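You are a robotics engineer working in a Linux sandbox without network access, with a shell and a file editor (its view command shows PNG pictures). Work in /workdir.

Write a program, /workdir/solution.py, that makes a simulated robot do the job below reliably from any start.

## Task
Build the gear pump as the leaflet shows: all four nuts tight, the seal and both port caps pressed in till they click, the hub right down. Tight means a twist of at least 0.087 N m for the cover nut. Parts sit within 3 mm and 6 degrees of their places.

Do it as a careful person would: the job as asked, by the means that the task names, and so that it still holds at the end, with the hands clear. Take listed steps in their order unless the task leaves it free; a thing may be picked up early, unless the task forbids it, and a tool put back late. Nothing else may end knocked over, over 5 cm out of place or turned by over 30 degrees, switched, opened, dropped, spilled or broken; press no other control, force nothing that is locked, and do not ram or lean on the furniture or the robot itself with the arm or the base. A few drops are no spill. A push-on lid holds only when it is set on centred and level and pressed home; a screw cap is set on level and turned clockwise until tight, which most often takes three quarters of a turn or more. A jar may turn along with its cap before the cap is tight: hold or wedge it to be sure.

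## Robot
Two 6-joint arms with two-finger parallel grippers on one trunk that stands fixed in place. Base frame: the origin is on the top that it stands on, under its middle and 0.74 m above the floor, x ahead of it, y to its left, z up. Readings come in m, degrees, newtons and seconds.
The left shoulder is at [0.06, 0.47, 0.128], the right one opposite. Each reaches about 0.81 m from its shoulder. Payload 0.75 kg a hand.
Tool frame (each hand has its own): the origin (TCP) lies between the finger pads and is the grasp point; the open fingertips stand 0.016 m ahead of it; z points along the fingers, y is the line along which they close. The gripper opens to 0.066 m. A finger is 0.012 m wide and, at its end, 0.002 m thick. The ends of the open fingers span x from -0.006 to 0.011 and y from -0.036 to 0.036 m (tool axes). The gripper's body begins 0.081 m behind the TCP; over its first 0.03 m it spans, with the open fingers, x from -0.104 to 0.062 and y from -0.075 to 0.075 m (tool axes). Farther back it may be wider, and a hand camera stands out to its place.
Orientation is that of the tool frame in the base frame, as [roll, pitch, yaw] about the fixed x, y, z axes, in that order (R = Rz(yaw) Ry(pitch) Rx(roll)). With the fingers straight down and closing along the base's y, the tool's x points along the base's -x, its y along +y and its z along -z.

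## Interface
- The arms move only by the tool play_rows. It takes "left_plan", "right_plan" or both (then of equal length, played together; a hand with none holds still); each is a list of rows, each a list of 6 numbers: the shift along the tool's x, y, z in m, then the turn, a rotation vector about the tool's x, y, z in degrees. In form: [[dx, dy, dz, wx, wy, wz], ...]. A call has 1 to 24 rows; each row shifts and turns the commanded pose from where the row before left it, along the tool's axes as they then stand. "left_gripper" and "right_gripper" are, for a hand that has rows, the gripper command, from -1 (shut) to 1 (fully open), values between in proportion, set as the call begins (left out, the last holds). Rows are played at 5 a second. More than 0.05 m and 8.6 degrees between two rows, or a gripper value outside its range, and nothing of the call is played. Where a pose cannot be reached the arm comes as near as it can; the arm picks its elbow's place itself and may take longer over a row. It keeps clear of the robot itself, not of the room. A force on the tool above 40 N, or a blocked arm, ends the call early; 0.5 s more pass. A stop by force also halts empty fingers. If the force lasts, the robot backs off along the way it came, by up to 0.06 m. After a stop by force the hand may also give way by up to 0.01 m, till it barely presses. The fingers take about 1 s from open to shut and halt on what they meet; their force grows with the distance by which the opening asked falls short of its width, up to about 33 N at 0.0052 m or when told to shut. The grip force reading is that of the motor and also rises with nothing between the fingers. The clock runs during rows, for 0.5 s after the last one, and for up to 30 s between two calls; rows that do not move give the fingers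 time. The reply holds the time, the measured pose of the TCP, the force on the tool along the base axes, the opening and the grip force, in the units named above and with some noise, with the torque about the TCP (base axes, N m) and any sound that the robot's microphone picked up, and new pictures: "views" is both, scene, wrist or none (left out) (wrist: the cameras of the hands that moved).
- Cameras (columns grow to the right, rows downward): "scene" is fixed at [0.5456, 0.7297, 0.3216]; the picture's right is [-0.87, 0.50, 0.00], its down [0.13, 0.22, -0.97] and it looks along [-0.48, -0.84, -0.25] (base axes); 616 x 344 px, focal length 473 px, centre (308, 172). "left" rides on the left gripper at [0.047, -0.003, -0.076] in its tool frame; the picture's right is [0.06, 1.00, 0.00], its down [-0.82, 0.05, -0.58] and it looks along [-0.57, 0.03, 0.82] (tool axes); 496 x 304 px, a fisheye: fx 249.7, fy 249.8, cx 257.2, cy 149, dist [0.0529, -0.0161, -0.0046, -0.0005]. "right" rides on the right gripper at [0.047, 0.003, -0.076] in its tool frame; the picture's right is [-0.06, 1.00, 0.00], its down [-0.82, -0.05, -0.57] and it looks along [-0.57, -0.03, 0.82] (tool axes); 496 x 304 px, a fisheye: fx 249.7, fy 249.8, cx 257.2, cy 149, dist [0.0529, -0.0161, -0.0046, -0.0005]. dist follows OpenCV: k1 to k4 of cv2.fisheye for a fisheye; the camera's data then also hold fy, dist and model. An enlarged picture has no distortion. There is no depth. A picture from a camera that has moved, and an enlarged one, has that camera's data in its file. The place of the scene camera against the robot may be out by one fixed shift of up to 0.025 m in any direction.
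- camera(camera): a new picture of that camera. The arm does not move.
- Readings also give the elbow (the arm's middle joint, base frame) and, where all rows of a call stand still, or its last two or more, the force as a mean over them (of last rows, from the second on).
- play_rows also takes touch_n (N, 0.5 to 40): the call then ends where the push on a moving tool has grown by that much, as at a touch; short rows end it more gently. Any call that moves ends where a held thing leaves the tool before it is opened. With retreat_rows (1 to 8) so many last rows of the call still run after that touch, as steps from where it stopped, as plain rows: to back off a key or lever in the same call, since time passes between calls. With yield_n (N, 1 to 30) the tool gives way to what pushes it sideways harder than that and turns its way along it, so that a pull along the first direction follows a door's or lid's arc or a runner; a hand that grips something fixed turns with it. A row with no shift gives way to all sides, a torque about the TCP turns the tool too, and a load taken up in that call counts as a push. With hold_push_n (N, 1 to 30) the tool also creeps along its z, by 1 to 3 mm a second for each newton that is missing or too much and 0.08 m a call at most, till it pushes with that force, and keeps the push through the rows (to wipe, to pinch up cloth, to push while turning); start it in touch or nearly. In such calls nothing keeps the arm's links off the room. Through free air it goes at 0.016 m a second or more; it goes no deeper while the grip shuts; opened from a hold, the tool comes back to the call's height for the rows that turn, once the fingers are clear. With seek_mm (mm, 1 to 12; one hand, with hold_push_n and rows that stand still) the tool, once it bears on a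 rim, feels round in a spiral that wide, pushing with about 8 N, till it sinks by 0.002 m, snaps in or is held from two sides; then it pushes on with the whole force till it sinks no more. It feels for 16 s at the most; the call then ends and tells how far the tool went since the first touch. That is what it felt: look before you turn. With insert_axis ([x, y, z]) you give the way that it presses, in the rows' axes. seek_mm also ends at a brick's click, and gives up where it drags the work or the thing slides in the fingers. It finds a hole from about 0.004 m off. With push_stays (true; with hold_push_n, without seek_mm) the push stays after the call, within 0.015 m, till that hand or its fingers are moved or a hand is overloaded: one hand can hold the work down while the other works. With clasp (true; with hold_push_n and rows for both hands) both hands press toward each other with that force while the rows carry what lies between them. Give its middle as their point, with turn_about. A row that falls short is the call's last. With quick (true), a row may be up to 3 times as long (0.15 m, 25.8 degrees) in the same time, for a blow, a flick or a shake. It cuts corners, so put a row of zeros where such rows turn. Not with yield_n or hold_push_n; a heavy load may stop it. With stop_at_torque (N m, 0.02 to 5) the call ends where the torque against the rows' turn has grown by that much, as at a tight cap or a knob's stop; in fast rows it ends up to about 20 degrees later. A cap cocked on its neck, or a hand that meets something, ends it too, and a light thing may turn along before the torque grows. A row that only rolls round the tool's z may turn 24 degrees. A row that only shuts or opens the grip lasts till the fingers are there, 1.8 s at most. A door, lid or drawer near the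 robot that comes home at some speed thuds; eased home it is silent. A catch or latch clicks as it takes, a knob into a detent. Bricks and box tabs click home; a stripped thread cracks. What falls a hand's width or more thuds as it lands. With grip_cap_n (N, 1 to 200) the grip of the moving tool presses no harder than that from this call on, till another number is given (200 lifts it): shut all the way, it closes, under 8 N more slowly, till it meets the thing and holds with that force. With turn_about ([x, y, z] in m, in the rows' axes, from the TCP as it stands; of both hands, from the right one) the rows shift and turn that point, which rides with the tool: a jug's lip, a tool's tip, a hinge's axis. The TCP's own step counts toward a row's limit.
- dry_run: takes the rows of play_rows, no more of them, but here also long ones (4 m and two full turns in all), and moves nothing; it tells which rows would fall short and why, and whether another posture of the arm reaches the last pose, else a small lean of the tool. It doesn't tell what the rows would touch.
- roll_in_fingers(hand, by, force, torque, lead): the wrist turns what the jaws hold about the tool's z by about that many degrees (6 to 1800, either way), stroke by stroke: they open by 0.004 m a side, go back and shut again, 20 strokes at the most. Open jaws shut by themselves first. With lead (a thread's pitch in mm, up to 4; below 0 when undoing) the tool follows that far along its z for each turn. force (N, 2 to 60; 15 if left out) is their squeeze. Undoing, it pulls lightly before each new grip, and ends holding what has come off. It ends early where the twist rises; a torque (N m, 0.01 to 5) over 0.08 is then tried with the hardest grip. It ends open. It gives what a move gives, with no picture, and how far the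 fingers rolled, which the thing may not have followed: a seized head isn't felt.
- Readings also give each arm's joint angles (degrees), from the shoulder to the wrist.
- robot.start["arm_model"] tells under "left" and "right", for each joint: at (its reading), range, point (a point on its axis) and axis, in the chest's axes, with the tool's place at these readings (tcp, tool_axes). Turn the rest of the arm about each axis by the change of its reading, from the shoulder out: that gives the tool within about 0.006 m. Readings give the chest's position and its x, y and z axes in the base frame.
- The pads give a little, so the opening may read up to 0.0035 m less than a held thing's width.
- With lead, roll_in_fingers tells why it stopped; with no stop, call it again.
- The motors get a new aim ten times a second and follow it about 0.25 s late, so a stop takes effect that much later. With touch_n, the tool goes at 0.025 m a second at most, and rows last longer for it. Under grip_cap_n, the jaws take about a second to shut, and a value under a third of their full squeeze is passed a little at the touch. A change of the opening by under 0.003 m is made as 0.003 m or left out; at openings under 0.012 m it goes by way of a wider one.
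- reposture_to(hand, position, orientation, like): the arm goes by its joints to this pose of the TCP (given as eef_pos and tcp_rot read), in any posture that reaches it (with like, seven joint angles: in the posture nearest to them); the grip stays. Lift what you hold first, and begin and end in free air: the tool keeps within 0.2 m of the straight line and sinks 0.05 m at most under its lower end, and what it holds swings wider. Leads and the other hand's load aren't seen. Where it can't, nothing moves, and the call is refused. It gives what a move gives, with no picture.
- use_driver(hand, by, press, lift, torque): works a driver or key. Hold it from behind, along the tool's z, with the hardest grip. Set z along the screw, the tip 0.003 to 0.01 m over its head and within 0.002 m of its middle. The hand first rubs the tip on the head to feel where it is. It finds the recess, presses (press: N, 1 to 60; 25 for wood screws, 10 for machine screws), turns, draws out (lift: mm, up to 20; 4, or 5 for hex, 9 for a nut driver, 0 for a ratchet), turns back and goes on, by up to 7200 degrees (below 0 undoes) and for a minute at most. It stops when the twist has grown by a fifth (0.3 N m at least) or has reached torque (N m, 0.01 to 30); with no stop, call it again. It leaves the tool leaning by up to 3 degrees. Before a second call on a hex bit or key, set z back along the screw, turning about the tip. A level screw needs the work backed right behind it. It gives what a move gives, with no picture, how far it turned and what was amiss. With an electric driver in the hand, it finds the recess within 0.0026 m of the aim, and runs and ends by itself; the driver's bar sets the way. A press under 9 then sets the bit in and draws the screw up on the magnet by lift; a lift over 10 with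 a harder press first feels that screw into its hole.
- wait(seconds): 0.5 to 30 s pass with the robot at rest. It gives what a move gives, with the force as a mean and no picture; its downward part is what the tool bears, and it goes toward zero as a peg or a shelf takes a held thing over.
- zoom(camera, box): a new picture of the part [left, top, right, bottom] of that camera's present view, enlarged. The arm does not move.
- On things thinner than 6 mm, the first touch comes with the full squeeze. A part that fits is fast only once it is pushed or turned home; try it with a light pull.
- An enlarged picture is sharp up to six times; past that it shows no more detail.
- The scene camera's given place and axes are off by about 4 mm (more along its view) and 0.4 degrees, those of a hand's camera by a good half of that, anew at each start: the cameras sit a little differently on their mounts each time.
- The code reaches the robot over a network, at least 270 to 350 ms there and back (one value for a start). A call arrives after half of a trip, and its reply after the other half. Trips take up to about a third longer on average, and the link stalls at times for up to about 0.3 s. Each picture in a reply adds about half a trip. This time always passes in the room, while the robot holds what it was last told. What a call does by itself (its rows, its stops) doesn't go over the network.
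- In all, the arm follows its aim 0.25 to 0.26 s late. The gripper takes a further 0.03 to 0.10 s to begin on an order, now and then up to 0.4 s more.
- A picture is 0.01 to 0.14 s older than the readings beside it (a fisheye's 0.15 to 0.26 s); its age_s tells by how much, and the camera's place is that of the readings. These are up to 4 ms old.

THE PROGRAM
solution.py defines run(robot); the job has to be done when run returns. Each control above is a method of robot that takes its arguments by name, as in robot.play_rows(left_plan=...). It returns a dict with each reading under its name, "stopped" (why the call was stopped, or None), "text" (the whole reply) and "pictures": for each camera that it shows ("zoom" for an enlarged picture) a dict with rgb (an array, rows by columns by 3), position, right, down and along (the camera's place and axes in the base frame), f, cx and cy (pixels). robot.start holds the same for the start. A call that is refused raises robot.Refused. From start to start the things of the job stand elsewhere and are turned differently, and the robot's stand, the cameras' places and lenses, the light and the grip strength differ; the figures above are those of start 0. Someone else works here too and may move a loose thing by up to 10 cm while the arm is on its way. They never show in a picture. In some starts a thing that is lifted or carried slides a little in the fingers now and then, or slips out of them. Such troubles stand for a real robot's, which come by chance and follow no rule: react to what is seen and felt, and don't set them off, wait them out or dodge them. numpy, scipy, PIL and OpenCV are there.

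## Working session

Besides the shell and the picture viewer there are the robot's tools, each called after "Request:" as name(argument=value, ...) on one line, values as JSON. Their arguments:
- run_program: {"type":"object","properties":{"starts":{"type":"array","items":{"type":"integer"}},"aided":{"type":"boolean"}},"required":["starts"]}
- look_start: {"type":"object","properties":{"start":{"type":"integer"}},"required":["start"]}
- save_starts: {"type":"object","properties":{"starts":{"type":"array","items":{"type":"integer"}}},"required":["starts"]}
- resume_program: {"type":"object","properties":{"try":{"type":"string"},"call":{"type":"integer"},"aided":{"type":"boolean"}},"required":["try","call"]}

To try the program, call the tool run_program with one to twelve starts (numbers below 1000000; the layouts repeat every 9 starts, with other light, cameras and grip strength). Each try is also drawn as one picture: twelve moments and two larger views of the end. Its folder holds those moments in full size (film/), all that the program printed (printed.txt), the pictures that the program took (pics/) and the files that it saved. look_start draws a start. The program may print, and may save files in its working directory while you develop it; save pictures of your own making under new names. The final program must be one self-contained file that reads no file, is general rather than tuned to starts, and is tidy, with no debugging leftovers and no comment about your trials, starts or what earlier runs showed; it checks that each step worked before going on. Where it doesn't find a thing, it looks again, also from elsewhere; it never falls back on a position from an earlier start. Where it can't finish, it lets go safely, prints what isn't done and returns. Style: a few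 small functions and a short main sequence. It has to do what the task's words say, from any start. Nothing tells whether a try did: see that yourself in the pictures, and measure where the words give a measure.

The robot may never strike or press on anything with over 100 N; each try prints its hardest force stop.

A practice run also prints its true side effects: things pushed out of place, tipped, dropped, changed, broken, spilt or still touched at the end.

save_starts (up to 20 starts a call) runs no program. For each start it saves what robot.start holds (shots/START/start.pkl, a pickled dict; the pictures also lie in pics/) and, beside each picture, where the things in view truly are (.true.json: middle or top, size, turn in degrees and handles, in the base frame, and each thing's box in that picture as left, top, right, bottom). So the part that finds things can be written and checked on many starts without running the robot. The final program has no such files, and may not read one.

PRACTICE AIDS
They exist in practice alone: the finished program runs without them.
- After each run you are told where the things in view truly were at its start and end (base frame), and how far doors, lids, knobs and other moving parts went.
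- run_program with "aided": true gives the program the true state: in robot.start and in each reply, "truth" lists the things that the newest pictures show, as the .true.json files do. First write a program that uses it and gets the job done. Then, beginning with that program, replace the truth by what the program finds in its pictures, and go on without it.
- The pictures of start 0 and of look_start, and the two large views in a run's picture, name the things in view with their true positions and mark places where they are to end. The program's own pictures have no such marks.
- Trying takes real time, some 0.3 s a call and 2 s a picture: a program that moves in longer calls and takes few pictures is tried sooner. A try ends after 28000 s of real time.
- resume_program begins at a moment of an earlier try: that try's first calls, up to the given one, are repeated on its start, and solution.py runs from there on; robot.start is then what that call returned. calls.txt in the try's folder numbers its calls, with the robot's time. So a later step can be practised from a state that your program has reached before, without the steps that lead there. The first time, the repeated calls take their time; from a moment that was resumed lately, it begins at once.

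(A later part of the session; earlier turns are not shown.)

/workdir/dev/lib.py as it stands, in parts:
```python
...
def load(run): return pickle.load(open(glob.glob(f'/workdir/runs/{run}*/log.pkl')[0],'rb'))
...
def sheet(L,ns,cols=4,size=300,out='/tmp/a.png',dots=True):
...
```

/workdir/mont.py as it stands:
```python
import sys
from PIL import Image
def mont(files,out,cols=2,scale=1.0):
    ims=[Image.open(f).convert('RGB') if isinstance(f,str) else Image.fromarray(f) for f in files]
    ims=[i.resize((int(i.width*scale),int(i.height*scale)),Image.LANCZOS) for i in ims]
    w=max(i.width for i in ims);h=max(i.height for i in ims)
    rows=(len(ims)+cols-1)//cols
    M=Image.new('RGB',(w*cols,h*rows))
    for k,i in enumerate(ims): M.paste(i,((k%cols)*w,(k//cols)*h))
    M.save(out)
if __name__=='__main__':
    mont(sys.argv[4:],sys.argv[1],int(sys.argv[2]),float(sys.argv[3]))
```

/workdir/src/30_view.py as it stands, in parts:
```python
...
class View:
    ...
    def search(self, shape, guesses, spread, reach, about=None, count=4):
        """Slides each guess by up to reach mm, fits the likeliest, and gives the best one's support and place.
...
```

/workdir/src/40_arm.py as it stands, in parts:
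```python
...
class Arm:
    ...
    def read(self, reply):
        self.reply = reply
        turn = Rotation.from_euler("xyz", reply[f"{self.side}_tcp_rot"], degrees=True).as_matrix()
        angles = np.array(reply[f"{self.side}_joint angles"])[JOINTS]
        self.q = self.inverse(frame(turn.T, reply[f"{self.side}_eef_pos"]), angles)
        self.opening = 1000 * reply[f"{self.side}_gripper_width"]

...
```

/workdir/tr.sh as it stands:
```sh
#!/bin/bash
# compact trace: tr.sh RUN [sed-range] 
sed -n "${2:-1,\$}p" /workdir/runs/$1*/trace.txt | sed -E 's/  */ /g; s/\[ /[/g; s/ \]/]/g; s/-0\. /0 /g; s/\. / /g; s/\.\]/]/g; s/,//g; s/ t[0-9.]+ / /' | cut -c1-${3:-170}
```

Request:
run_program(starts=[0,4,5,8], aided=true)

```text
start 0: the program ran to its end; ended at 383 s after 154 calls; force stops 0; side effects: gear dowel is still touched; picture: runs/021_start0/film.png
truly, at the start (base frame, m): drive gear middle [0.069, -0.275, 0.045], turned 90.0 degrees; idler gear middle [0.069, -0.21, 0.027], turned 90.0 degrees; dowel pin middle [0.02, -0.242, 0.028], turned 90.0 degrees; wear plate middle [0.17, -0.299, 0.018], turned 90.0 degrees; dowel pin middle [0.02, -0.178, 0.028], turned 90.0 degrees; wear plate middle [0.175, -0.166, 0.018], turned 93.0 degrees; thick washer middle [0.123, 0.171, 0.018], turned 90.0 degrees; thick washer middle [0.123, 0.217, 0.018], turned 90.0 degrees; thick washer middle [0.123, 0.263, 0.018], turned 90.0 degrees; thick washer middle [0.123, 0.309, 0.018], turned 90.0 degrees; gear case middle [0.265, -0.132, 0.01], turned 88.0 degrees; front cover middle [0.063, 0.146, 0.01], turned 99.0 degrees; coupling hub middle [0.055, 0.271, 0.011], turned 113.0 degrees; cover nut middle [0.158, 0.177, 0.013], turned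 84.0 degrees; cover nut middle [0.18, 0.223, 0.013], turned 81.0 degrees; cover nut middle [0.155, 0.273, 0.013], turned 91.0 degrees
truly, at the end (base frame, m): drive gear middle [0.069, -0.275, 0.045], turned 90.0 degrees; idler gear middle [0.069, -0.21, 0.027], turned 90.0 degrees; dowel pin middle [0.135, 0.015, 0.04], turned 90.0 degrees; wear plate middle [0.17, -0.299, 0.018], turned 90.0 degrees; dowel pin middle [0.094, 0.004, 0.062], turned 79.0 degrees; wear plate middle [0.175, -0.166, 0.018], turned 93.0 degrees; thick washer middle [0.123, 0.171, 0.018], turned 90.0 degrees; thick washer middle [0.123, 0.217, 0.018], turned 90.0 degrees; thick washer middle [0.123, 0.263, 0.018], turned 90.0 degrees; thick washer middle [0.123, 0.309, 0.018], turned 90.0 degrees; gear case middle [0.265, -0.132, 0.01], turned 88.0 degrees; front cover middle [0.063, 0.146, 0.01], turned 99.0 degrees; coupling hub middle [0.055, 0.271, 0.011], turned 113.0 degrees; cover nut middle [0.158, 0.177, 0.013], turned 84.0 degrees; cover nut middle [0.18, 0.223, 0.013], turned 81.0 degrees; cover nut middle [0.155, 0.273, 0.013], turned 91.0 degrees
Traceback (most recent call last):
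  File "solution.py", line 1058, in run
    try: main(SPY)
         ~~~~^^^^^
  File "solution.py", line 1067, in main
    if job is None: return _m0(robot)
                           ~~~^^^^^^^
  File "solution.py", line 980, in main
    install(job, step)
    ~~~~~~~^^^^^^^^^^^
  File "solution.py", line 1063, in install
    snap(job);say('STEP',STEPS.index(step),step.part.name,'t',SPY.clock);_i0(job,step)
                                                                         ~~~^^^^^^^^^^
  File "solution.py", line 970, in install
    insert(arm, step, seat)
    ~~~~~~^^^^^^^^^^^^^^^^^
  File "solution.py", line 841, in insert
    raise Trouble(f"the {step.part.name} does not go in")
<run_path>.Trouble: the dowel does not go in

calls 154 clock 383.1 real 369

start 4: the program ran to its end; ended at 2068 s after 928 calls; force stops 0; side effects: gear washer is still touched; picture: runs/021_start4/film.png
truly, at the start (base frame, m): idler gear middle [0.069, -0.21, 0.027], turned 90.0 degrees; dowel pin middle [0.02, -0.242, 0.028], turned 90.0 degrees; wear plate middle [0.169, -0.305, 0.018], turned 87.0 degrees; dowel pin middle [0.02, -0.178, 0.028], turned 90.0 degrees; wear plate middle [0.17, -0.171, 0.018], turned 90.0 degrees; thick washer middle [0.123, 0.171, 0.018], turned 90.0 degrees; thick washer middle [0.123, 0.217, 0.018], turned 90.0 degrees; thick washer middle [0.123, 0.263, 0.018], turned 90.0 degrees; thick washer middle [0.123, 0.309, 0.018], turned 90.0 degrees; gear case middle [0.269, -0.094, 0.01], turned 111.0 degrees; front cover middle [0.002, 0.153, 0.01], turned 67.0 degrees; coupling hub middle [0.033, 0.282, 0.011], turned 89.0 degrees; cover nut middle [0.167, 0.171, 0.021], turned 90.0 degrees; cover nut middle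 [0.181, 0.23, 0.013], turned 84.0 degrees; cover nut middle [0.175, 0.277, 0.013], turned 70.0 degrees; cover nut middle [0.167, 0.309, 0.021], turned 90.0 degrees
truly, at the end (base frame, m): drive gear middle [0.115, 0.002, 0.062], turned 90.0 degrees; wear plate middle [0.115, 0.015, 0.056], turned 90.0 degrees; wear plate middle [0.115, 0.015, 0.032], turned 90.0 degrees; thick washer middle [0.133, 0.052, 0.079], turned 89.0 degrees; thick washer middle [0.097, -0.022, 0.079], turned -78.0 degrees; thick washer middle [0.097, 0.052, 0.079], turned 90.0 degrees; thick washer middle [0.133, -0.022, 0.079], turned -77.0 degrees; gear case middle [0.115, 0.015, 0.044], turned 90.0 degrees; front cover middle [0.115, 0.015, 0.068], turned 90.0 degrees; coupling hub middle [0.033, 0.282, 0.011], turned 89.0 degrees; cover nut middle [0.097, -0.022, 0.085], turned 98.0 degrees; cover nut middle [0.133, 0.052, 0.085], turned 97.0 degrees; cover nut middle [0.097, 0.052, 0.085], turned 35.0 degrees; cover nut middle [0.133, -0.022, 0.085], turned 94.0 degrees; port cap middle [0.101, 0.028, 0.08], turned 90.0 degrees; port cap middle [0.129, 0.028, 0.08], turned 91.0 degrees
Traceback (most recent call last):
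  File "solution.py", line 1058, in run
    try: main(SPY)
         ~~~~^^^^^
  File "solution.py", line 1067, in main
    if job is None: return _m0(robot)
                           ~~~^^^^^^^
  File "solution.py", line 980, in main
    install(job, step)
    ~~~~~~~^^^^^^^^^^^
  File "solution.py", line 1063, in install
    snap(job);say('STEP',STEPS.index(step),step.part.name,'t',SPY.clock);_i0(job,step)
                                                                         ~~~^^^^^^^^^^
  File "solution.py", line 967, in install
    raise Trouble(f"no {part.name} could be found and taken")
<run_path>.Trouble: no seal could be found and taken

calls 928 clock 2067.6 real 2682

start 5: the program ran to its end; ended at 1291 s after 590 calls; force stops 1, the hardest at 41 N; side effects: gear nut is still touched; picture: runs/021_start5/film.png
truly, at the start (base frame, m): drive gear middle [0.069, -0.275, 0.045], turned 90.0 degrees; idler gear middle [0.069, -0.21, 0.027], turned 90.0 degrees; dowel pin middle [0.02, -0.242, 0.028], turned 90.0 degrees; wear plate middle [0.17, -0.299, 0.018], turned 90.0 degrees; dowel pin middle [0.02, -0.178, 0.028], turned 90.0 degrees; wear plate middle [0.179, -0.17, 0.018], turned 92.0 degrees; thick washer middle [0.123, 0.171, 0.018], turned 90.0 degrees; thick washer middle [0.123, 0.217, 0.018], turned 90.0 degrees; thick washer middle [0.123, 0.263, 0.018], turned 90.0 degrees; thick washer middle [0.123, 0.309, 0.018], turned 90.0 degrees; gear case middle [0.274, -0.197, 0.01], turned 96.0 degrees; front cover middle [0.012, 0.148, 0.01], turned 69.0 degrees; coupling hub middle [0.001, 0.334, 0.011], turned 100.0 degrees; cover nut middle [0.158, 0.178, 0.013], turned 104.0 degrees; cover nut middle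 [0.172, 0.23, 0.013], turned 78.0 degrees; cover nut middle [0.158, 0.259, 0.013], turned 84.0 degrees
truly, at the end (base frame, m): drive gear middle [0.115, 0.002, 0.062], turned 91.0 degrees; wear plate middle [0.114, 0.016, 0.032], turned 90.0 degrees; wear plate middle [0.114, 0.015, 0.056], turned 90.0 degrees; thick washer middle [0.133, 0.052, 0.079], turned 87.0 degrees; thick washer middle [0.097, -0.022, 0.079], turned 123.0 degrees; thick washer middle [0.097, 0.053, 0.079], turned 90.0 degrees; thick washer middle [0.132, -0.022, 0.079], turned 89.0 degrees; gear case middle [0.114, 0.015, 0.044], turned 90.0 degrees; front cover middle [0.115, 0.015, 0.068], turned 89.0 degrees; coupling hub middle [0.001, 0.334, 0.011], turned 100.0 degrees; cover nut middle [0.097, -0.022, 0.085], turned 40.0 degrees; cover nut middle [0.133, 0.052, 0.085], turned 97.0 degrees; cover nut middle [0.158, 0.258, 0.013], turned 85.0 degrees; cover nut middle [0.177, 0.309, 0.013], turned 100.0 degrees; shaft seal middle [0.069, -0.146, 0.02], turned 90.0 degrees; port cap middle [0.245, -0.01, 0.018], turned 90.0 degrees
@ grasp(part, place, turn), 1.0)
    ~~~~~~~~~~^^^^^^^^^^^^^^^^^^^^^^^^^^^^^^^^^^^^^^^
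  File "solution.py", line 1004, in g
    r=f(self,*a,**k);after(self,r,*a,**k);return r
  File "solution.py", line 532, in arrive
    self.play(aims + aims[-1:])
    ~~~~~~~~~^^^^^^^^^^^^^^^^^^
  File "solution.py", line 478, in play
    self.send([(unpose(inv(a) @ b) / [1000, 1000, 1000, 1, 1, 1]).tolist() for a, b in zip(tools, tools[1:])],
    ~~~~~~~~~^^^^^^^^^^^^^^^^^^^^^^^^^^^^^^^^^^^^^^^^^^^^^^^^^^^^^^^^^^^^^^^^^^^^^^^^^^^^^^^^^^^^^^^^^^^^^^^^^
              opening)
              ^^^^^^^^
  File "solution.py", line 472, in send
    raise Trouble(f"the {self.side} arm was stopped: {reason}")
<run_path>.Trouble: the left arm was stopped: stopped in row 9 (left hand): the force on the tool passed its limit at 41 N (the readings are from after the stop); the commanded pose is now the measured one

calls 590 clock 1290.6 real 1633

start 8: the program ran to its end; ended at 2204 s after 986 calls; force stops 0; side effects: none; picture: runs/021_start8/film.png
truly, at the start (base frame, m): drive gear middle [0.069, -0.275, 0.045], turned 90.0 degrees; idler gear middle [0.069, -0.21, 0.027], turned 90.0 degrees; dowel pin middle [0.02, -0.242, 0.028], turned 90.0 degrees; wear plate middle [0.17, -0.299, 0.018], turned 90.0 degrees; dowel pin middle [0.02, -0.178, 0.028], turned 90.0 degrees; wear plate middle [0.167, -0.169, 0.018], turned 92.0 degrees; thick washer middle [0.123, 0.171, 0.018], turned 90.0 degrees; thick washer middle [0.123, 0.217, 0.018], turned 90.0 degrees; thick washer middle [0.123, 0.263, 0.018], turned 90.0 degrees; thick washer middle [0.123, 0.309, 0.018], turned 90.0 degrees; gear case middle [0.26, -0.227, 0.01], turned 63.0 degrees; front cover middle [0.014, 0.181, 0.01], turned 92.0 degrees; coupling hub middle [0.066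, 0.318, 0.011], turned 60.0 degrees; cover nut middle [0.167, 0.171, 0.021], turned 90.0 degrees; cover nut middle [0.169, 0.233, 0.013], turned 88.0 degrees; cover nut middle [0.172, 0.277, 0.013], turned 92.0 degrees
truly, at the end (base frame, m): wear plate middle [0.114, 0.015, 0.032], turned 90.0 degrees; thick washer middle [0.132, 0.052, 0.079], turned 78.0 degrees; thick washer middle [0.096, -0.022, 0.079], turned 96.0 degrees; thick washer middle [0.096, 0.052, 0.079], turned 79.0 degrees; thick washer middle [0.132, -0.022, 0.079], turned 90.0 degrees; gear case middle [0.114, 0.015, 0.044], turned 90.0 degrees; front cover middle [0.114, 0.015, 0.068], turned 90.0 degrees; coupling hub middle [0.066, 0.318, 0.011], turned 60.0 degrees; cover nut middle [0.097, -0.022, 0.085], turned 33.0 degrees; cover nut middle [0.133, 0.052, 0.085], turned 37.0 degrees; cover nut middle [0.097, 0.052, 0.085], turned 93.0 degrees; cover nut middle [0.133, -0.022, 0.085], turned -26.0 degrees; port cap middle [0.1, 0.028, 0.08], turned 89.0 degrees; port cap middle [0.128, 0.028, 0.08], turned 90.0 degrees; nut driver middle [0.291, 0.223, 0.015], turned -97.0 degrees; rear cover middle [0.115, 0.015, 0.05], turned 90.0 degrees
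Traceback (most recent call last):
  File "solution.py", line 1058, in run
    try: main(SPY)
         ~~~~^^^^^
  File "solution.py", line 1067, in main
    if job is None: return _m0(robot)
                           ~~~^^^^^^^
  File "solution.py", line 980, in main
    install(job, step)
    ~~~~~~~^^^^^^^^^^^
  File "solution.py", line 1063, in install
    snap(job);say('STEP',STEPS.index(step),step.part.name,'t',SPY.clock);_i0(job,step)
                                                                         ~~~^^^^^^^^^^
  File "solution.py", line 967, in install
    raise Trouble(f"no {part.name} could be found and taken")
<run_path>.Trouble: no seal could be found and taken

calls 986 clock 2203.3 real 3056
```

```bash
cd /workdir; ./tr.sh 021_start0 | awk '/^STEP 0/,0' | grep -v SNAP | head -62 | cut -c1-140
```

```text
STEP 0 dowel t 113.1
 48 r mv [13.6 -238.3 77.4] err [-1.6 1.1 2] [0.1 0.3 -0.4] F [0.4 -0.7 1.7] w 66.0 
 49 look f755
 search@49 DOWEL [12.8 -237.9 4.4 0] d [-0.8 0.3 0 0 0 0] sup 0.64
 50 r mv [12.7 -234.9 69.4] err [-1.9 1.5 1.1] [0.1 0.4 -0.1] F [-0.9 0.2 1.6] w 20.5 
 52 r ARR [12.7 -234.9 55.4] err [0.2 1.1 -0.9] [-0.2 0.1 -0.1] F [-0.2 1.7 1.3] w 20.5 
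 53 look f850
 search@53 DOWEL [13.4 -237.6 4.3 0] d [0.6 0.3 -0.1 0 -0.1 0] sup 0.62
 54 r mv [13.4 -234.6 36.3] err [-0.8 1 0.6] [0.1 0 -0.4] F [1.1 0.6 2.1] w 20.5 
 55 grip 0.0 -> w 6.4 f 33.2 [12.9 -234.4 35.2]
 56 r mv [13.4 -234.6 61.3] err [-1.6 -0.1 -1] [-0.4 0.1 -0.2] F [-0.4 -0.4 -3.3] w 6.4 
 58 r mv [123.7 24.6 95.1] err [-0.3 1.3 -0.4] [-0.3 0.1 -0.5] F [-0.8 0.2 2.4] w 6.4 
 59 look f675
 fit@59 DOWEL [123.4 22.3 63.7 -0.5] d [0 -0.3 -0.1 0.1 0.1 0] sup 0.57
 search@59 DOWEL [123.4 20.4 59.3 -1] d [0 -2.2 -4.6 -5.9 0.2 -0.4] sup 0.6
 62 r ARR [123.7 24.9 61.3] err [-0.1 0.7 0.1] [0 0.1 0.2] F [0.6 0.4 0.7] w 6.4 
 63 r mv [123.7 24.9 53] err [-0.1 0.9 0.1] [0.2 -0.1 0.1] F [1.2 1.0 1.6] w 6.4 
 64 r mv [123.7 24.9 46.3] err [-0.1 0.8 0.7] [0.2 -0.1 0] F [0.3 1.1 2.4] w 6.4 
 65 r mv [123.7 24.9 45.3] err [0.1 0.6 0.4] [0.1 -0.1 -0.2] F [0.5 -2.0 9.2] w 6.4 {'push': 6}
 66 r mv [123.7 24.9 45.6] err [0 0.5 0.1] [0.1 -0.1 -0.3] F [0.7 -1.4 5.1] w 6.4 
 67 grip 16.0 -> w 16.6 f 0.1 [123 25.6 44.8]
 68 r mv [123.7 24.9 115.9] err [-1.4 0.6 -1.5] [-0.1 0 -0.1] F [-0.4 0.2 -3.3] w 16.6 
 69 r mv [123.7 11.4 115] err [0.8 0.7 -1] [-0.1 -0.1 -0.3] F [0.5 10.1 0.3] w 66.0 
 70 look f966
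 search@70 DOWEL [123.3 21.2 15.8 -0.1] d [-0.5 -0.2 -6.5 0 0 0] sup 0.61
CHECK dowel 0.61 [-0.45 -0.23 1.53 -0.04 -0.01 0]
STEP 1 dowel t 171.9
 71 r mv [13.6 -173.8 77.4] err [-0.7 -0.2 0.2] [0.3 -0.2 -0.4] F [0.8 0.9 2.4] w 66.0 
 72 look f751
 search@72 DOWEL [11.8 -174.1 4.4 0] d [-1.8 -0.3 -0.1 0 0 0] sup 0.61
 73 r mv [11.7 -171.1 69.4] err [-0.8 0.5 -0] [0.3 0.1 0] F [0.5 0.5 1.0] w 20.2 
 74 r ARR [11.7 -171.1 55.4] err [-0.6 0.8 0.4] [0.5 0 -0.1] F [1.8 0.5 1.6] w 20.2 
 75 look f860
 search@75 DOWEL [11.7 -173.8 4.2 0] d [-0.1 0.2 -0.1 0 0 0] sup 0.6
 76 r mv [11.6 -170.8 36.2] err [-0.9 1.2 1.3] [0.5 -0.2 -0.3] F [0.8 0.2 2.7] w 20.2 
 77 grip 0.0 -> w 6.4 f 33.3 [11.1 -170.3 36.8]
 78 r mv [11.6 -170.8 61.2] err [-1.3 0.1 -0.6] [0.1 0 -0.2] F [0.9 -0.2 -3.9] w 6.4 
 80 r mv [82.7 24.9 96.8] err [1 1.5 0.7] [-0.1 0.1 -0.2] F [-0.8 1.3 2.3] w 6.4 
 81 look f682
 fit@81 DOWEL [83.8 22.5 64.7 -0.2] d [0 -0.5 -0.2 0.1 0 0] sup 0.54
 search@81 DOWEL [83.8 23.2 63.5 -0.2] d [0.1 0.2 -1.4 0.2 0 0.1] sup 0.55
 84 r ARR [82.7 25.5 63] err [0.5 -0.1 0.1] [-0.2 0.2 0.1] F [0.3 0.1 2.4] w 6.4 
 85 r mv [82.7 25.5 54.7] err [-0.1 0.2 4.8] [-0.1 0.2 -0.1] F [1.0 0.7 9.7] w 6.4 
 86 r mv [82.7 25.5 67] err [-0.3 -1.2 -2.9] [-0.4 -0.1 -0.1] F [-0.1 0.9 -3.7] w 6.4 
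 87 look f682
 fit@87 DOWEL [82.4 20.4 31.3 -0.2] d [-0.1 0.2 -0.1 -0.2 0.1 -0] sup 0.52
 search@87 DOWEL [82.4 21.6 37.3 -0.5] d [-0.1 1.4 6 6 -0.1 -0.3] sup 0.48
 89 r ARR [83.9 25.2 63.1] err [0.2 0.5 0.1] [-0.1 -0.1 0] F [0.4 0.4 2.3] w 6.4 
 90 r mv [83.9 25.2 54.8] err [-1.4 1.2 -0.1] [0 0 0] F [0.1 0.7 1.1] w 6.4 
 91 r mv [83.9 25.2 48.1] err [-1.2 1 2.5] [0 0 -0] F [-0.3 0.4 5.4] w 6.4 
 92 r mv [83.9 25.2 67.1] err [-1.5 -0.5 -2.1] [-0.2 -0.2 0.1] F [-0.4 -0.5 -3.9] w 6.4 
 93 look f683
 fit@93 DOWEL [82.4 20.9 32 0.1] d [0 0 -0.1 -0.2 0 -0] sup 0.54
 search@93 DOWEL [82.5 14.7 24.2 -0.1] d [0 -6.2 -7.9 -16 0.1 -0.2] sup 0.45
 94 r ARR [82.1 26.1 63.2] err [0.4 0.4 0.3] [-0.2 -0.3 0] F [0.6 0.6 1.6] w 6.4 
 95 r mv [82.1 26.1 54.9] err [0.2 1.3 0.4] [0 -0.4 0] F [0.6 0.1 3.6] w 6.4 
 96 r mv [82.1 26.1 48.2] err [0.2 1 4.6] [0.1 -0.4 -0] F [0.2 0.2 6.7] w 6.4 
 97 r mv [82.1 26.1 67.2] err [-0.9 -0.6 -2.6] [-0.2 -0.3 0] F [-0.5 1.1 -3.1] w 6.4 
 98 look f683
 fit@98 DOWEL [81.4 21.9 31.6 0] d [0.1 0 -0.1 -0.3 -0.2 0.1] sup 0.54
 search@98 DOWEL [81.4 18 28 0.3] d [0.1 -3.9 -3.7 -8.5 -0.1 0.4] sup 0.57
 100 r ARR [82.1 23.9 63.2] err [-0.4 0.6 0.1] [0.2 -0.1 -0] F [0.8 0.8 1.0] w 6.4 
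```

```bash
cd /workdir && ./tr.sh 021_start0 | awk '/^STEP 0/,0' | grep -v SNAP | tail -n +63 | grep -E "fit@|search@|ARR" | head -24 | cut -c1-100; cat > dev/a3.py <<'EOF'
from lib import *
L=load(sys.argv[1]);sheet(L,[int(a) for a in sys.argv[3:]],4,int(sys.argv[2]))
EOF
cd dev; python3 a3.py 021_start0 370 53 59 81 98
```

```text
 fit@104 DOWEL [80.8 20.7 31.2 -0.2] d [0 -0.2 -0.1 -0.2 -0.1 0] sup 0.54
 search@104 DOWEL [80.8 17.2 29.3 -0.2] d [0 -3.8 -2 -6.7 0 0.1] sup 0.58
 106 r ARR [83.3 26.1 63.3] err [0 0.6 0.7] [0 0 0.2] F [-0.5 1.0 2.1] w 6.4 
 fit@109 DOWEL [81.6 22.1 31.6 0] d [0 -0.1 -0.1 -0.3 0.1 -0.1] sup 0.52
 search@109 DOWEL [81.5 14.9 24.1 -0.4] d [-0.1 -7.3 -7.5 -17.8 0.2 -0.5] sup 0.54
 110 r ARR [81.5 24.9 63.4] err [-0.3 0.5 0.7] [0 0.2 0.1] F [1.0 0.1 3.0] w 6.4 
 fit@113 DOWEL [80.3 21.6 31.1 0.1] d [0.1 -0.1 -0.1 -0.3 -0.1 0.1] sup 0.56
 search@113 DOWEL [80.3 17.8 26.1 -0.1] d [0 -3.7 -5.1 -9.4 0.1 -0.1] sup 0.61
 116 r ARR [83.3 23.8 63.5] err [-0.7 0 -0.2] [0 0 -0] F [0.1 0.6 2.0] w 6.4 
 fit@119 DOWEL [81.7 19.8 31.3 -0.2] d [-0.1 -0.2 -0.1 -0.3 0.1 -0.1] sup 0.58
 search@119 DOWEL [81.7 16.4 25.3 -0.3] d [0 -3.6 -6.1 -10 0.1 -0.2] sup 0.55
 121 r ARR [84.7 26 63.6] err [-0.4 -0.5 -0.5] [0 0 -0] F [0.3 -2.1 2.1] w 6.4 
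 fit@125 DOWEL [82.5 22.5 32.5 -0.1] d [-0.1 -0.2 0 -0.2 0.1 -0.1] sup 0.52
 search@125 DOWEL [82.5 23.5 37.2 0.6] d [0 0.8 4.6 5.1 0.1 0.6] sup 0.55
 128 r ARR [82.7 27.2 63.7] err [-0.2 -0.1 0.6] [-0.1 0 -0] F [-0.4 1.3 2.0] w 6.7 
 fit@132 DOWEL [81.9 23.2 32.7 -0.2] d [0 -0.2 0 -0.4 -0.1 0.1] sup 0.6
 search@132 DOWEL [81.8 17.9 29.3 -0.3] d [0 -5.5 -3.4 -10.6 0 -0] sup 0.66
 134 r ARR [80.7 26 63.7] err [-0.5 -0.4 0.6] [0.1 -0.1 -0.1] F [1.6 0.3 1.4] w 6.7 
 fit@137 DOWEL [79.2 20.8 31.7 -0.1] d [0.1 0 0.1 -0.2 -0.1 0.3] sup 0.48
 search@137 DOWEL [79.1 16 27.6 -0.4] d [0.1 -4.8 -4 -10.6 0 -0] sup 0.68
 139 r ARR [80.6 21.4 68.6] err [0 -0.1 -0.5] [0 -0.1 -0.2] F [0.8 -0.2 3.0] w 6.7 
 fit@143 DOWEL [78.9 19.6 32.2 0.2] d [0.3 0.7 0.2 -0.4 -0.2 0.6] sup 0.66
 search@143 DOWEL [79 18.5 25.3 0.3] d [0.3 -0.3 -6.6 -11.9 -0.3 0.7] sup 0.67
 146 r ARR [82.5 19.3 68.4] err [-0.4 -0.6 -0.3] [-0.1 0 -0] F [0.2 1.3 1.9] w 6.7 
```

View /tmp/a.png

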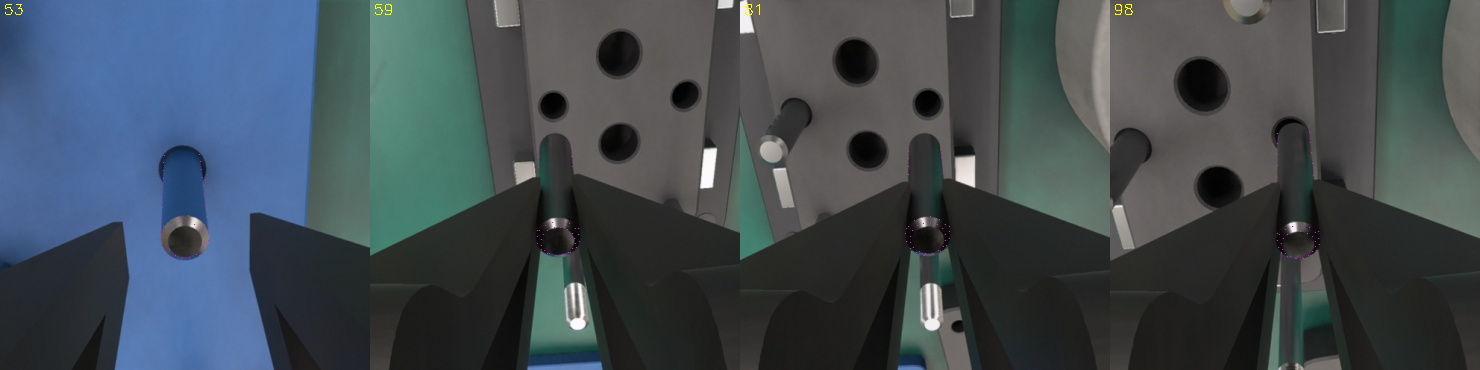

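```bash
cd /workdir && cat > dev/sum.py <<'EOF'
import sys,glob,re
def c(s): return re.sub(r'\[ ','[',re.sub(r' +',' ',s)).replace('-0. ','0 ').replace('. ',' ').replace('.]',']').replace(' ]',']')
for run in sys.argv[1:]:
  for d in sorted(glob.glob(f'/workdir/runs/{run}*')):
    print('==',d.split('/')[-1]);T=open(d+'/trace.txt').read()
    for blk in T.split('\nSTEP ')[1:]:
        L=blk.split('\n');o=L[0];held=False;pre=[];hand=[];arr=0
        for l in L:
            m=re.search(r'(fit|search)@(\d+) (\w+) .* d (\[.*\]) sup ([-\d.]+)',l)
            if 'grip 0.0' in l and not held: held=True;w=re.search(r'w ([\d.]+)',l)[1];pre.append('w'+w)
            if m and not held and m[1]=='search': pre.append(m[5])
            if m and held and m[1]=='fit': hand.append(c(m[4])+m[5])
            if l.startswith('CHECK'): hand.append('CHK '+c(l[l.index(' 0.'):]) if ' 0.' in l else l)
            if re.search('#|TROUBLE',l): hand.append(c(l)[:110])
        print(o,' '.join(pre[-5:]),'|',' '.join(hand)[:330])
EOF
python3 dev/sum.py 021_start4 021_start8
```

```text
== 021_start4
0 dowel t 117.7 0.57 0.65 w6.5 | [0.2 0.1 0 -0.1 0 0.1]0.52 CHK  0.47 [-0.39 0.15 0.22 -0.04 -0.01 0]
1 dowel t 174.5 0.59 0.62 w6.5 | [0.2 -0.3 -0.1 -0.1 -0.1 0.1]0.52 CHK  0.51 [-0.37 -0.28 0.09 -0.04 -0.05 0]
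2 wear plate t 224.1 0.95 0.96 0.95 w55.8 | [0.1 0 0 0.2 -0.1 0.2]0.88 CHK  0.82 [-0.75 1.11 0.04 0.06 -0.02 0.02]
3 gear case t 292.1 0.67 0.96 0.98 0.97 w55.8 | [0.1 0 -0.1 0.2 0 0.1]0.91 CHK  0.82 [-0.52 0.91 0.23 0.12 -0.07 0.21]
4 drive gear t 370.0 0.74 0.78 w10.9 | [0.2 0.6 0 0.6 -0.1 0.3]0.54 CHK  0.72 [-0.59 -0.24 1.64 -0.04 -0.06 -0.55]
5 idler gear t 434.1 0.7 0.65 w10.9 | [0.4 -0.9 -0.3 -0.1 -0.1 1.5]0.62 CHK  0.75 [-1.4 0.45 1.12 -0.14 -0.16 0.22]
6 wear plate t 486.2 0.96 0.95 0.95 w55.8 | [-0.1 0.3 -2.3 0.1 0 0.1]0.84 [0 -0.1 -0.3 -0.4 0.1 0]0.85 CHK  0.77 [0.48 -0.62 0.35 -0.28 0.08 -0.12]
7 front cover t 579.9 0.3 0.98 0.97 0.97 w55.8 | [0 0.1 0.2 -0.2 0.1 -0.1]0.93 CHK  0.84 [-0.63 -0.07 0.37 0.03 0 0.22]
8 washer t 659.2 0.93 0.9 w15.5 | [-0.1 0.5 0.1 -0.2 0 0]0.75 CHK  0.94 [-0.5 -0.57 -0.37 0.04 0 0]
9 washer t 703.8 0.94 0.89 w15.5 | [-0.1 0.2 0.1 -0.1 0 0.1]0.79 CHK  0.82 [-0.67 -0.89 -0.14 0.02 0 0]
10 washer t 746.7 0.9 0.9 w15.5 | [-0.1 0.2 0.2 -0.4 0 0]0.75 CHK  0.88 [-0.47 0.7 1.19 -0.11 -0.01 0]
11 washer t 790.3 0.93 0.89 w15.5 | [0 0.2 0.1 -0.1 0 0]0.78 CHK  0.86 [-1.2 0.95 3.5 -0.02 -0.01 0]
12 nut t 838.4 0.97 0.97 0.95 w9.3 | [-0.1 0 0.1 -0.1 0.2 0.1]0.71 [0 0 0.2 -0.1 0.2 0.2]0.71 CHK  0.7 [0.76 0.37 1.48 -0.01 0 -14.11]
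13 nut t 1059.4 0.93 0.96 0.94 w9.0 | [0.1 0.1 0 0 0.1 -0.3]0.73 CHK  0.67 [0.11 0.94 1.28 -0.02 0.01 -13.37]
14 nut t 1260.6 0.32 0.68 0.5 0.36 w4.3 | [-0.1 0.1 0 0 0 -0.4]0.7 CHK  0.6 [0.06 0.49 -0.48 -0.01 -0.01 -12.04]
15 nut t 1497.1 0.68 0.5 0.38 w0.0 | [-0.1 0 0 0 0 -0.3]0.74 CHK  0.55 [-0.65 -0.46 -0.23 0.01 0.01 -8.4]
16 red cap t 1750.0 0.72 0.56 w14.6 | [-0.1 -0.3 0 0.1 0 0]0.44  # 823 play_rows heard: snap CHK  0.68 [-0.73 -0.99 2.32 0.01 -0.03 0]
17 blue cap t 1833.7 0.71 0.63 w16.4 | [0.1 0.1 0 0.2 0 0]0.38  # 851 play_rows heard: snap CHK  0.59 [-1.08 0.06 1.19 0.04 -0.01 0]
18 seal t 1903.5 0.96 0.96 w15.5 |  # 901 play_rows right hand out of reach, approached as far as the arm can: row 11 (row 11: the arm is stretch  # 923 play_rows right hand out of reach, approached as far as the arm can: row 2 (row 2: joint 5 at its end (
== 021_start8
0 dowel t 114.9 0.63 0.58 w6.5 | [0.1 -0.6 -0.1 0 0 0]0.5 CHK  0.54 [-0.32 -0.34 1.58 -0.13 -0.01 0]
1 dowel t 176.7 0.58 0.59 w6.5 | [0.1 -0.5 -0.1 0 0 0]0.58 CHK  0.55 [-0.35 -0.88 1.68 0.02 -0.03 0]
2 wear plate t 221.9 0.98 0.97 0.97 w55.8 | [0.1 0.4 -0.1 0.2 -0.1 -0.1]0.91 CHK  0.85 [-0.71 -0.23 -0.33 0.04 -0.06 -0.23]
3 gear case t 283.2 0.23 0.99 0.99 0.98 w55.8 | [-0.1 0.2 0 -0.1 -0.1 0]0.94 CHK  0.89 [0.53 0.5 0.14 -0.11 0.04 0.13]
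4 drive gear t 365.0 0.82 0.85 w11.1 | [0 -0.1 -0.1 0.3 0.1 -5.8]0.63 CHK  0.77 [-0.79 -0.53 0.87 0.02 -0.02 -0.72]
5 idler gear t 426.8 0.76 0.78 w10.9 | [0.1 -0.3 0.1 -0.3 0 0.2]0.7 CHK  0.76 [-0.83 -0.13 1.36 -0.17 -0.04 -0.42]
6 wear plate t 487.7 0.95 0.97 0.97 w55.8 | [0.1 0 0 0.2 0 0.1]0.9 CHK  0.81 [-0.71 -0.33 0.19 0.33 -0.02 0.19]
7 front cover t 554.3 0.24 0.96 0.95 0.94 w55.9 | [0 0.1 -0.1 -0.1 0.1 -0.1]0.89 [0 0 -2.7 0 0 0.2]0.89 CHK  0.86 [0.11 0.79 0.73 0 -0.08 0.15]
8 washer t 660.7 0.93 0.87 w15.5 | [-0.2 -0.2 0 0 0 0.1]0.7 [0.1 -0.3 -0.5 1.1 0 -0.1]0.74 [0 -0.1 -0.3 0.7 0 0]0.78 CHK  0.91 [-0.42 1.14 2.38 -0.06 -0.01 0]
9 washer t 726.0 0.93 0.9 w15.5 | [-0.1 0.1 -0.1 0 0 -0.1]0.77 [0.1 -0.1 -0.2 0.3 0 0]0.74 [0 0 -0.1 0.2 0 0]0.65 CHK  0.92 [0.03 0.15 1.75 -0.13 -0.03 -0.01]
10 washer t 793.8 0.92 0.88 w15.5 | [-0.1 0.1 0 0 0 0]0.73 CHK  0.87 [-0.22 -1.26 0.03 0.06 0.01 0]
11 washer t 837.4 0.88 0.87 w15.5 | [-0.1 0.2 -0.1 0 0 -0.1]0.76 [0.1 -0.2 -0.5 0.9 0 0]0.81 [0 -0.1 -0.2 0.4 0 0]0.78 CHK  0.88 [-0.25 1.23 3.04 -0.04 -0.02 0]
12 nut t 918.1 0.77 0.97 0.96 0.97 w9.0 | [-0.1 -0.4 0.2 -0.3 0 0.3]0.71 CHK  0.79 [0.27 0.94 1.4 0 -0.03 -17.45]
13 nut t 1133.8 0.92 0.96 0.95 w9.0 | [-0.1 0.1 0 0 0 -0.2]0.72 CHK  0.56 [-0.89 0.91 2.31 -0.03 -0.01 -5.75]
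14 nut t 1331.9 0.35 0.97 0.86 0.64 w0.0 | [0.4 0 0.1 -0.1 0.2 0.4]0.69 CHK  0.56 [0.09 0.7 2.25 -0.01 0.02 7.18]
15 nut t 1584.6 0.35 0.96 0.97 0.97 w9.2 | [-0.1 0.2 -0.1 0 0 0.2]0.64 CHK  0.55 [-0.07 0.35 -0.32 -0.02 -0.02 -11.61]
16 red cap t 1824.6 0.74 0.58 w14.5 | [0.1 0 0 -0.1 0 0]0.51 [0.2 -0.1 0.1 0 0.4 1.2]0.42 [-0.2 -0.6 -0.1 -0.1 0 -0.2]0.76 [-0.2 0.6 -0.2 0.1 -0.3 -1]0.17  # 890 play_rows heard: snap CHK  0.77 [-0.45 0.07 1.45 0.05 -0.02 0]
17 blue cap t 1998.9 0.75 0.66 w16.5 | [0.2 0 0.3 0.1 0 0.1]0.46  # 915 play_rows heard: snap CHK  0.7 [-0.87 -0.03 1.77 -0.01 0.02 0]
18 seal t 2053.6 0.98 0.98 w15.5 | 
```

```bash
cd /workdir && for r in 021_start4 021_start8 021_start5; do ./tr.sh $r | awk '/^STEP/{if(o)print o; o=""} /^ nut [0-9]/{n++; L[n]=sprintf("%d:%s/%s",$2,$3,$4); tip=$5" "$6" "$7; if($2<=180)t0=tip} /^CHECK nut/{s="";for(i=n-6;i<=n;i++)s=s" "L[i]; print "first",L[1],L[4],L[9],L[12],t0,"last",s,tip; n=0}'; done;  ./tr.sh 021_start4 | awk '/^STEP 16/,/^STEP 17/' | tail -n +12 | cut -c1-120
```

```text
first 180:0.03/9.0 720:0.1/9.0 1470:0.1/9.3 1494:0.07/9.3 [1.28 1.26 2.48] last  2124:0.14/9.0 2132:0.16/9.0 2140:0.13/9.0 2148:0.18/9.0 2156:0.19/9.3 2160:0.16/9.3 2168:0.25/9.9 [0.2 1.07 1.85]
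first 180:0.07/15.8 720:0.1/9.3 1470:0.09/9.0 1560:0.07/9.0 [-0.06 -0.24 0.23] last  2160:0.05/9.0 2190:0.07/9.3 2220:0.07/9.3 2250:0.08/9.3 2280:0.08/9.3 2310:0.08/9.3 2340:0.24/9.6 [-0.06 0.67 1.27]
first 180:0.04/9.0 720:0.08/9.0 1470:0.07/9.0 1560:0.04/9.0 [0.16 1.76 1.29] last  2010:0.06/9.0 2040:0.09/9.0 2070:0.08/9.0 2100:0.04/9.0 2130:0.15/9.0 2138:0.11/9.0 2160:0.3/9.3 [0.19 1.3 1.56]
first 180:0.08/15.8 720:0.07/9.0 1470:0.07/9.0 1560:0.09/9.0 [-0.59 0.44 -0.4] last  2160:0.11/9.0 2190:0.09/9.0 2220:0.04/9.0 2250:0.08/9.0 2280:0.1/9.0 2310:0.11/9.0 2340:0.24/9.3 [0.36 0.16 1.39]
first 180:0.11/9.0 720:0.17/9.2 1470:0.07/9.0 1560:0.09/9.0 [0.81 1.12 1.05] last  2100:0.06/9.0 2130:0.15/9.2 2138:0.15/9.2 2146:0.2/9.2 2154:0.24/9.2 2160:0.24/9.2 2168:0.26/9.9 [0.41 0.69 1.36]
first 180:0.15/9.0 720:0.12/9.0 1470:0.11/9.0 1560:0.11/9.0 [0.37 1.42 1.17] last  2130:0.18/9.0 2138:0.14/9.0 2146:0.17/9.2 2154:0.16/9.2 2160:0.16/9.2 2168:0.23/9.4 2176:0.22/9.9 [-1.45 -1.13 0.99]
first 180:0.08/9.2 720:0.09/9.0 1470:0.06/9.0 1538:0.08/9.0 [1.17 0.6 1.28] last  2010:0.06/9.0 2040:0.11/9.0 2070:0.08/9.0 2100:0.11/9.0 2130:0.11/9.0 2160:0.16/9.2 2168:0.27/9.5 [-0.48 0.36 1.39]
first 180:0.06/9.0 720:0.1/9.0 1470:0.1/9.2 1560:0.11/9.2 [-0.76 1.17 1.15] last  2100:0.13/9.0 2108:0.06/9.0 2138:0.13/9.0 2146:0.13/9.2 2154:0.16/9.2 2160:0.2/9.2 2168:0.25/9.5 [0.27 -0.7 1.56]
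first 180:0.11/9.0 720:0.11/9.1 1470:0.1/9.1 1560:0.08/9.1 [0.31 0.19 1] last  2070:0.09/9.0 2100:0.16/9.0 2108:0.08/9.0 2138:0.23/9.0 2146:0.19/9.0 2154:0.25/9.2 2160:0.26/9.4 [0.68 0.43 1.1]
first 180:0.08/15.7 720:0.15/9.0 1470:0.11/9.0 1538:0.1/9.0 [-0.17 0.82 0.36] last  2400:0.13/9.0 2408:0.09/9.0 2438:0.09/9.0 2468:0.11/9.0 2498:0.17/9.0 2506:0.17/9.0 2514:0.25/9.2 [-0.68 0.89 1.16]
 813 r mv [251.1 -12.8 44.8] err [-0.6 -0.5 -3.5] [-0.3 0.3 0] F [0.8 0.2 -3.3] w 14.6 
 814 r mv [108 26.8 99.7] err [1.9 -0.5 1.5] [0.3 0 -0.3] F [0.7 0.9 2.4] w 14.6 
 815 look f1025
 fit@815 RED_CAP [109.8 23 94.1 -0.8] d [-0.1 -0.3 0 0.1 0 0] sup 0.44
 search@815 RED_CAP [109.9 22.9 95 -0.2] d [0 -0.5 0.9 1.6 0.1 0.6] sup 0.47
 820 r ARR [108.1 27.1 86.7] err [0.1 -0.3 -1.1] [-0.1 0 0.1] F [0.4 -0.9 1.0] w 14.6 
 821 r mv [108.1 27.1 84.2] err [-0.8 0.4 0.6] [0 0.1 0.1] F [1.7 1.2 2.1] w 14.6 
 822 r mv [108.1 27.1 84.3] err [-0.7 0.4 -3.4] [0 -0.3 -0.2] F [-0.9 1.5 4.6] w 14.6 {'push': 6}
 press 6 1.17
 # 823 play_rows heard: snap
 823 r mv [108.1 27.1 80.4] err [-0.7 1 -0.7] [0.2 -0.4 -0.1] F [0.7 5.0 15.9] w 14.6 {'push': 12}
 press 12 -0.04
 824 r mv [108.1 27.1 79.2] err [-0.7 1 0.4] [0.4 -0.8 -0] F [-0.4 4.5 20.2] w 14.6 {'push': 18}
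 press 18 -0.19
 825 r mv [108.1 27.1 79] err [-0.5 1 0.2] [0.4 -1.1 0.2] F [-0.4 4.9 25.1] w 14.6 {'push': 24}
 press 24 -0.44
 826 r mv [108.1 27.1 78.8] err [-0.5 0.1 -0.7] [0.2 -1.2 0.3] F [-0.9 1.1 27.2] w 14.6 {'push': 30}
 press 30 -1.6
 827 r mv [108.1 27.1 77.6] err [-0.6 -0.1 0.3] [0.4 -1 0.2] F [0.2 3.6 29.4] w 14.6 {'push': 30}
 press 30 -1.75
 828 r mv [108.1 27.1 78] err [-0.7 -0.2 0.3] [0.3 -0.4 -0.2] F [0.1 -1.7 4.3] w 14.6 
 829 grip 23.6 -> w 23.2 f 0.1 [109.8 26.2 78.1]
 830 r mv [108.1 27.1 114.8] err [-0.5 -1.9 -3.7] [-0.1 0.2 -0.5] F [0.3 1.0 -3.7] w 23.6 
 831 r mv [108 13.8 115] err [1.2 -1.7 -3.4] [0 0.2 -0.3] F [0.7 9.2 1.1] w 66.0 
 832 look f1180
 search@832 RED_CAP [107.2 22.8 75 -0.5] d [-0.7 -1 0.3 0 0 -0] sup 0.68
CHECK red cap 0.68 [-0.73 -0.99 2.32 0.01 -0.03 -0]
SNAP 832
STEP 17 blue cap t 1833.7
```

```bash
cd /workdir && ./tr.sh 021_start8 | awk '/^STEP 16/,/^STEP 17/' | tail -n +12 | grep -vE "look|push" | cut -c1-110 | awk '/press/{printf "%s;",$0;next}{print}'; ./tr.sh 021_start5 | awk '/^STEP 14/,0' | grep -vE "^ *(File|~|\^|r=|self|raise|open)" | cut -c1-130 | head -24
```

```text
 846 r mv [249.6 -3.3 44.2] err [-1 0.5 -0.8] [0 0 -0.3] F [0.6 -0.2 -2.8] w 14.5 
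 847 r mv [105.1 33 102.1] err [-1.5 0.6 1.5] [0.2 0 -0.1] F [0.7 1.2 2.4] w 14.5 
 fit@848 RED_CAP [103.7 30.2 94 0.3] d [0.1 0 0 -0.1 0 0] sup 0.51
 search@848 RED_CAP [103.8 27.2 86.5 1] d [0.2 -3 -7.6 17.6 0 0.7] sup 0.68
 854 r ARR [104.9 40.8 93.9] err [-0.4 1.8 0.2] [0.5 -0.1 0.1] F [-0.1 -5.1 -0.5] w 14.5 
 855 r mv [104.9 40.8 91.4] err [-1 1.6 6.2] [0.7 0 -0.2] F [0.8 7.7 0.9] w 14.5 
 856 r mv [104.9 40.8 97.9] err [-0.6 2.4 7.2] [1 -0.2 -0.2] F [-1.4 -6.9 -0.6] w 14.5 
 fit@857 RED_CAP [104.6 31.8 90.8 1.4] d [0.2 -0.1 0.1 0 0.4 1.2] sup 0.42
 search@857 RED_CAP [104.3 29.8 85.4 -0.2] d [-0.1 -2.2 -5.3 -1.2 -0.1 -0.4] sup 0.69
 859 r ARR [106.2 42.6 99.6] err [-0.1 -0.1 -0.2] [0 -0.1 0.1] F [0.9 5.4 1.0] w 14.5 
 860 r mv [106.2 42.6 97.1] err [0.1 0.4 1.9] [0.2 -0.2 0.1] F [2.3 13.7 0.9] w 14.5 
 press 6 5.0; press 12 3.27; press 18 -3.33; press 24 -4.8; press 30 -4.89; press 30 -5.03; 867 r mv [106.2 42.6 87.5] err [-2.5 -1.6 8.3] [0.9 -0.1 -0.2] F [-0.3 -2.5 -1.6] w 14.5 
 868 r mv [106.2 42.6 103.6] err [-2 0.6 3.2] [0.9 -0.3 -0.3] F [-0.8 -11.6 -2.8] w 14.5 
 fit@869 RED_CAP [104.1 29.6 86.6 -0.2] d [-0.2 -0.6 -0.1 -0.1 0 -0.2] sup 0.76
 search@869 RED_CAP [104.2 29.4 85.2 -0.4] d [-0.1 -0.8 -1.6 -0.7 -0.1 -0.4] sup 0.75
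 873 r ARR [104.5 44.3 99.7] err [0.2 -0.9 -1.2] [-0.4 0 -0.1] F [0.2 -9.4 -0.8] w 14.5 
 874 r mv [104.5 44.3 97.2] err [0.2 0.6 0.2] [0 -0.2 -0.1] F [1.9 11.7 0.8] w 14.5 
 press 6 2.61; press 12 -2.49; press 18 -4.86; press 24 -5.21; press 30 -5.26; press 30 -5.45; 881 r mv [104.5 44.3 87.3] err [-3.7 -0.1 9.5] [0.7 0.1 -0.2] F [-1.3 -12.7 -2.7] w 14.5 
 882 r mv [104.5 44.3 103.7] err [-2.6 1 0.2] [0 -0.1 0.2] F [-1.5 -6.9 -0.5] w 14.5 
 fit@883 RED_CAP [101.7 32.2 83.6 -0.5] d [-0.2 0.6 -0.2 0.1 -0.3 -1] sup 0.17
 search@883 RED_CAP [101.8 39 97.3 0.9] d [0 7.4 13.5 -16.2 0.3 0.4] sup 0.55
 888 r ARR [104.5 32.7 87.7] err [0.2 0.6 -0.1] [0.1 0.1 0] F [0.2 -0.5 2.6] w 14.5 
 889 r mv [104.5 32.7 85.2] err [0.4 1.3 -0.1] [0.3 0 -0.1] F [0.5 2.2 3.6] w 14.5 
 # 890 play_rows heard: snap
 press 6 1.35; press 12 1.39; press 18 1.41; press 24 -0.47; press 30 -2.15; press 30 -2.16; 896 r mv [104.5 32.7 78.6] err [0.1 1.1 -0.2] [0.8 0 -0.5] F [0.0 -3.0 3.0] w 14.5 
 897 grip 23.6 -> w 23.5 f 0.1 [105.7 32.2 78.2]
 898 r mv [104.5 32.7 115.4] err [-2.1 0.9 -3.6] [0.1 0.3 -0.3] F [-0.4 0.3 -2.8] w 23.5 
 899 r mv [105.1 19.6 115] err [1.1 1 -2.9] [-0.1 0.1 -0.4] F [0.2 9.0 0.1] w 66.0 
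 search@900 RED_CAP [104.6 29.6 74 0.3] d [-0.4 0.1 -0.5 0.1 0 -0] sup 0.77
CHECK red cap 0.77 [-0.45 0.07 1.45 0.05 -0.02 -0]
SNAP 900
STEP 17 blue cap t 1998.9
STEP 14 nut t 1267.5
 582 l mv [148.2 242.8 220] err [-0.5 -2 -0.8] [-0.7 -0.3 -0.4] F [1.4 -4.6 1.7] w 66.0 
 583 look f996
 search@583 NUT [150.5 257 0 24] d [0.4 0.6 0 0 0 -4] sup 0.98
 584 l mv [150.5 257 33.8] err [2.4 0.2 0.3] [-0.2 -0.3 -0.2] F [1.1 0.3 3.1] w 66.0 
 585 look f1038
 search@585 NUT [151.8 255.7 -0.2 23.4] d [0.7 -1.7 -0.2 0 0 -0.6] sup 0.78
 586 l mv [151.8 255.7 25.6] err [1.2 0.2 0.4] [-0.3 -0.2 -0] F [-0.3 -0.2 2.6] w 16.7 
 # 589 play_rows stops so far: 1 the hardest at 41 N | stopped in row 9 (left hand): the force on the tool passed its limit at 41 
 # 590 reposture_to stops so far: 1 the hardest at 41 N
Traceback (most recent call last):
<run_path>.Trouble: the left arm was stopped: stopped in row 9 (left hand): the force on the tool passed its limit at 41 N (the re
```

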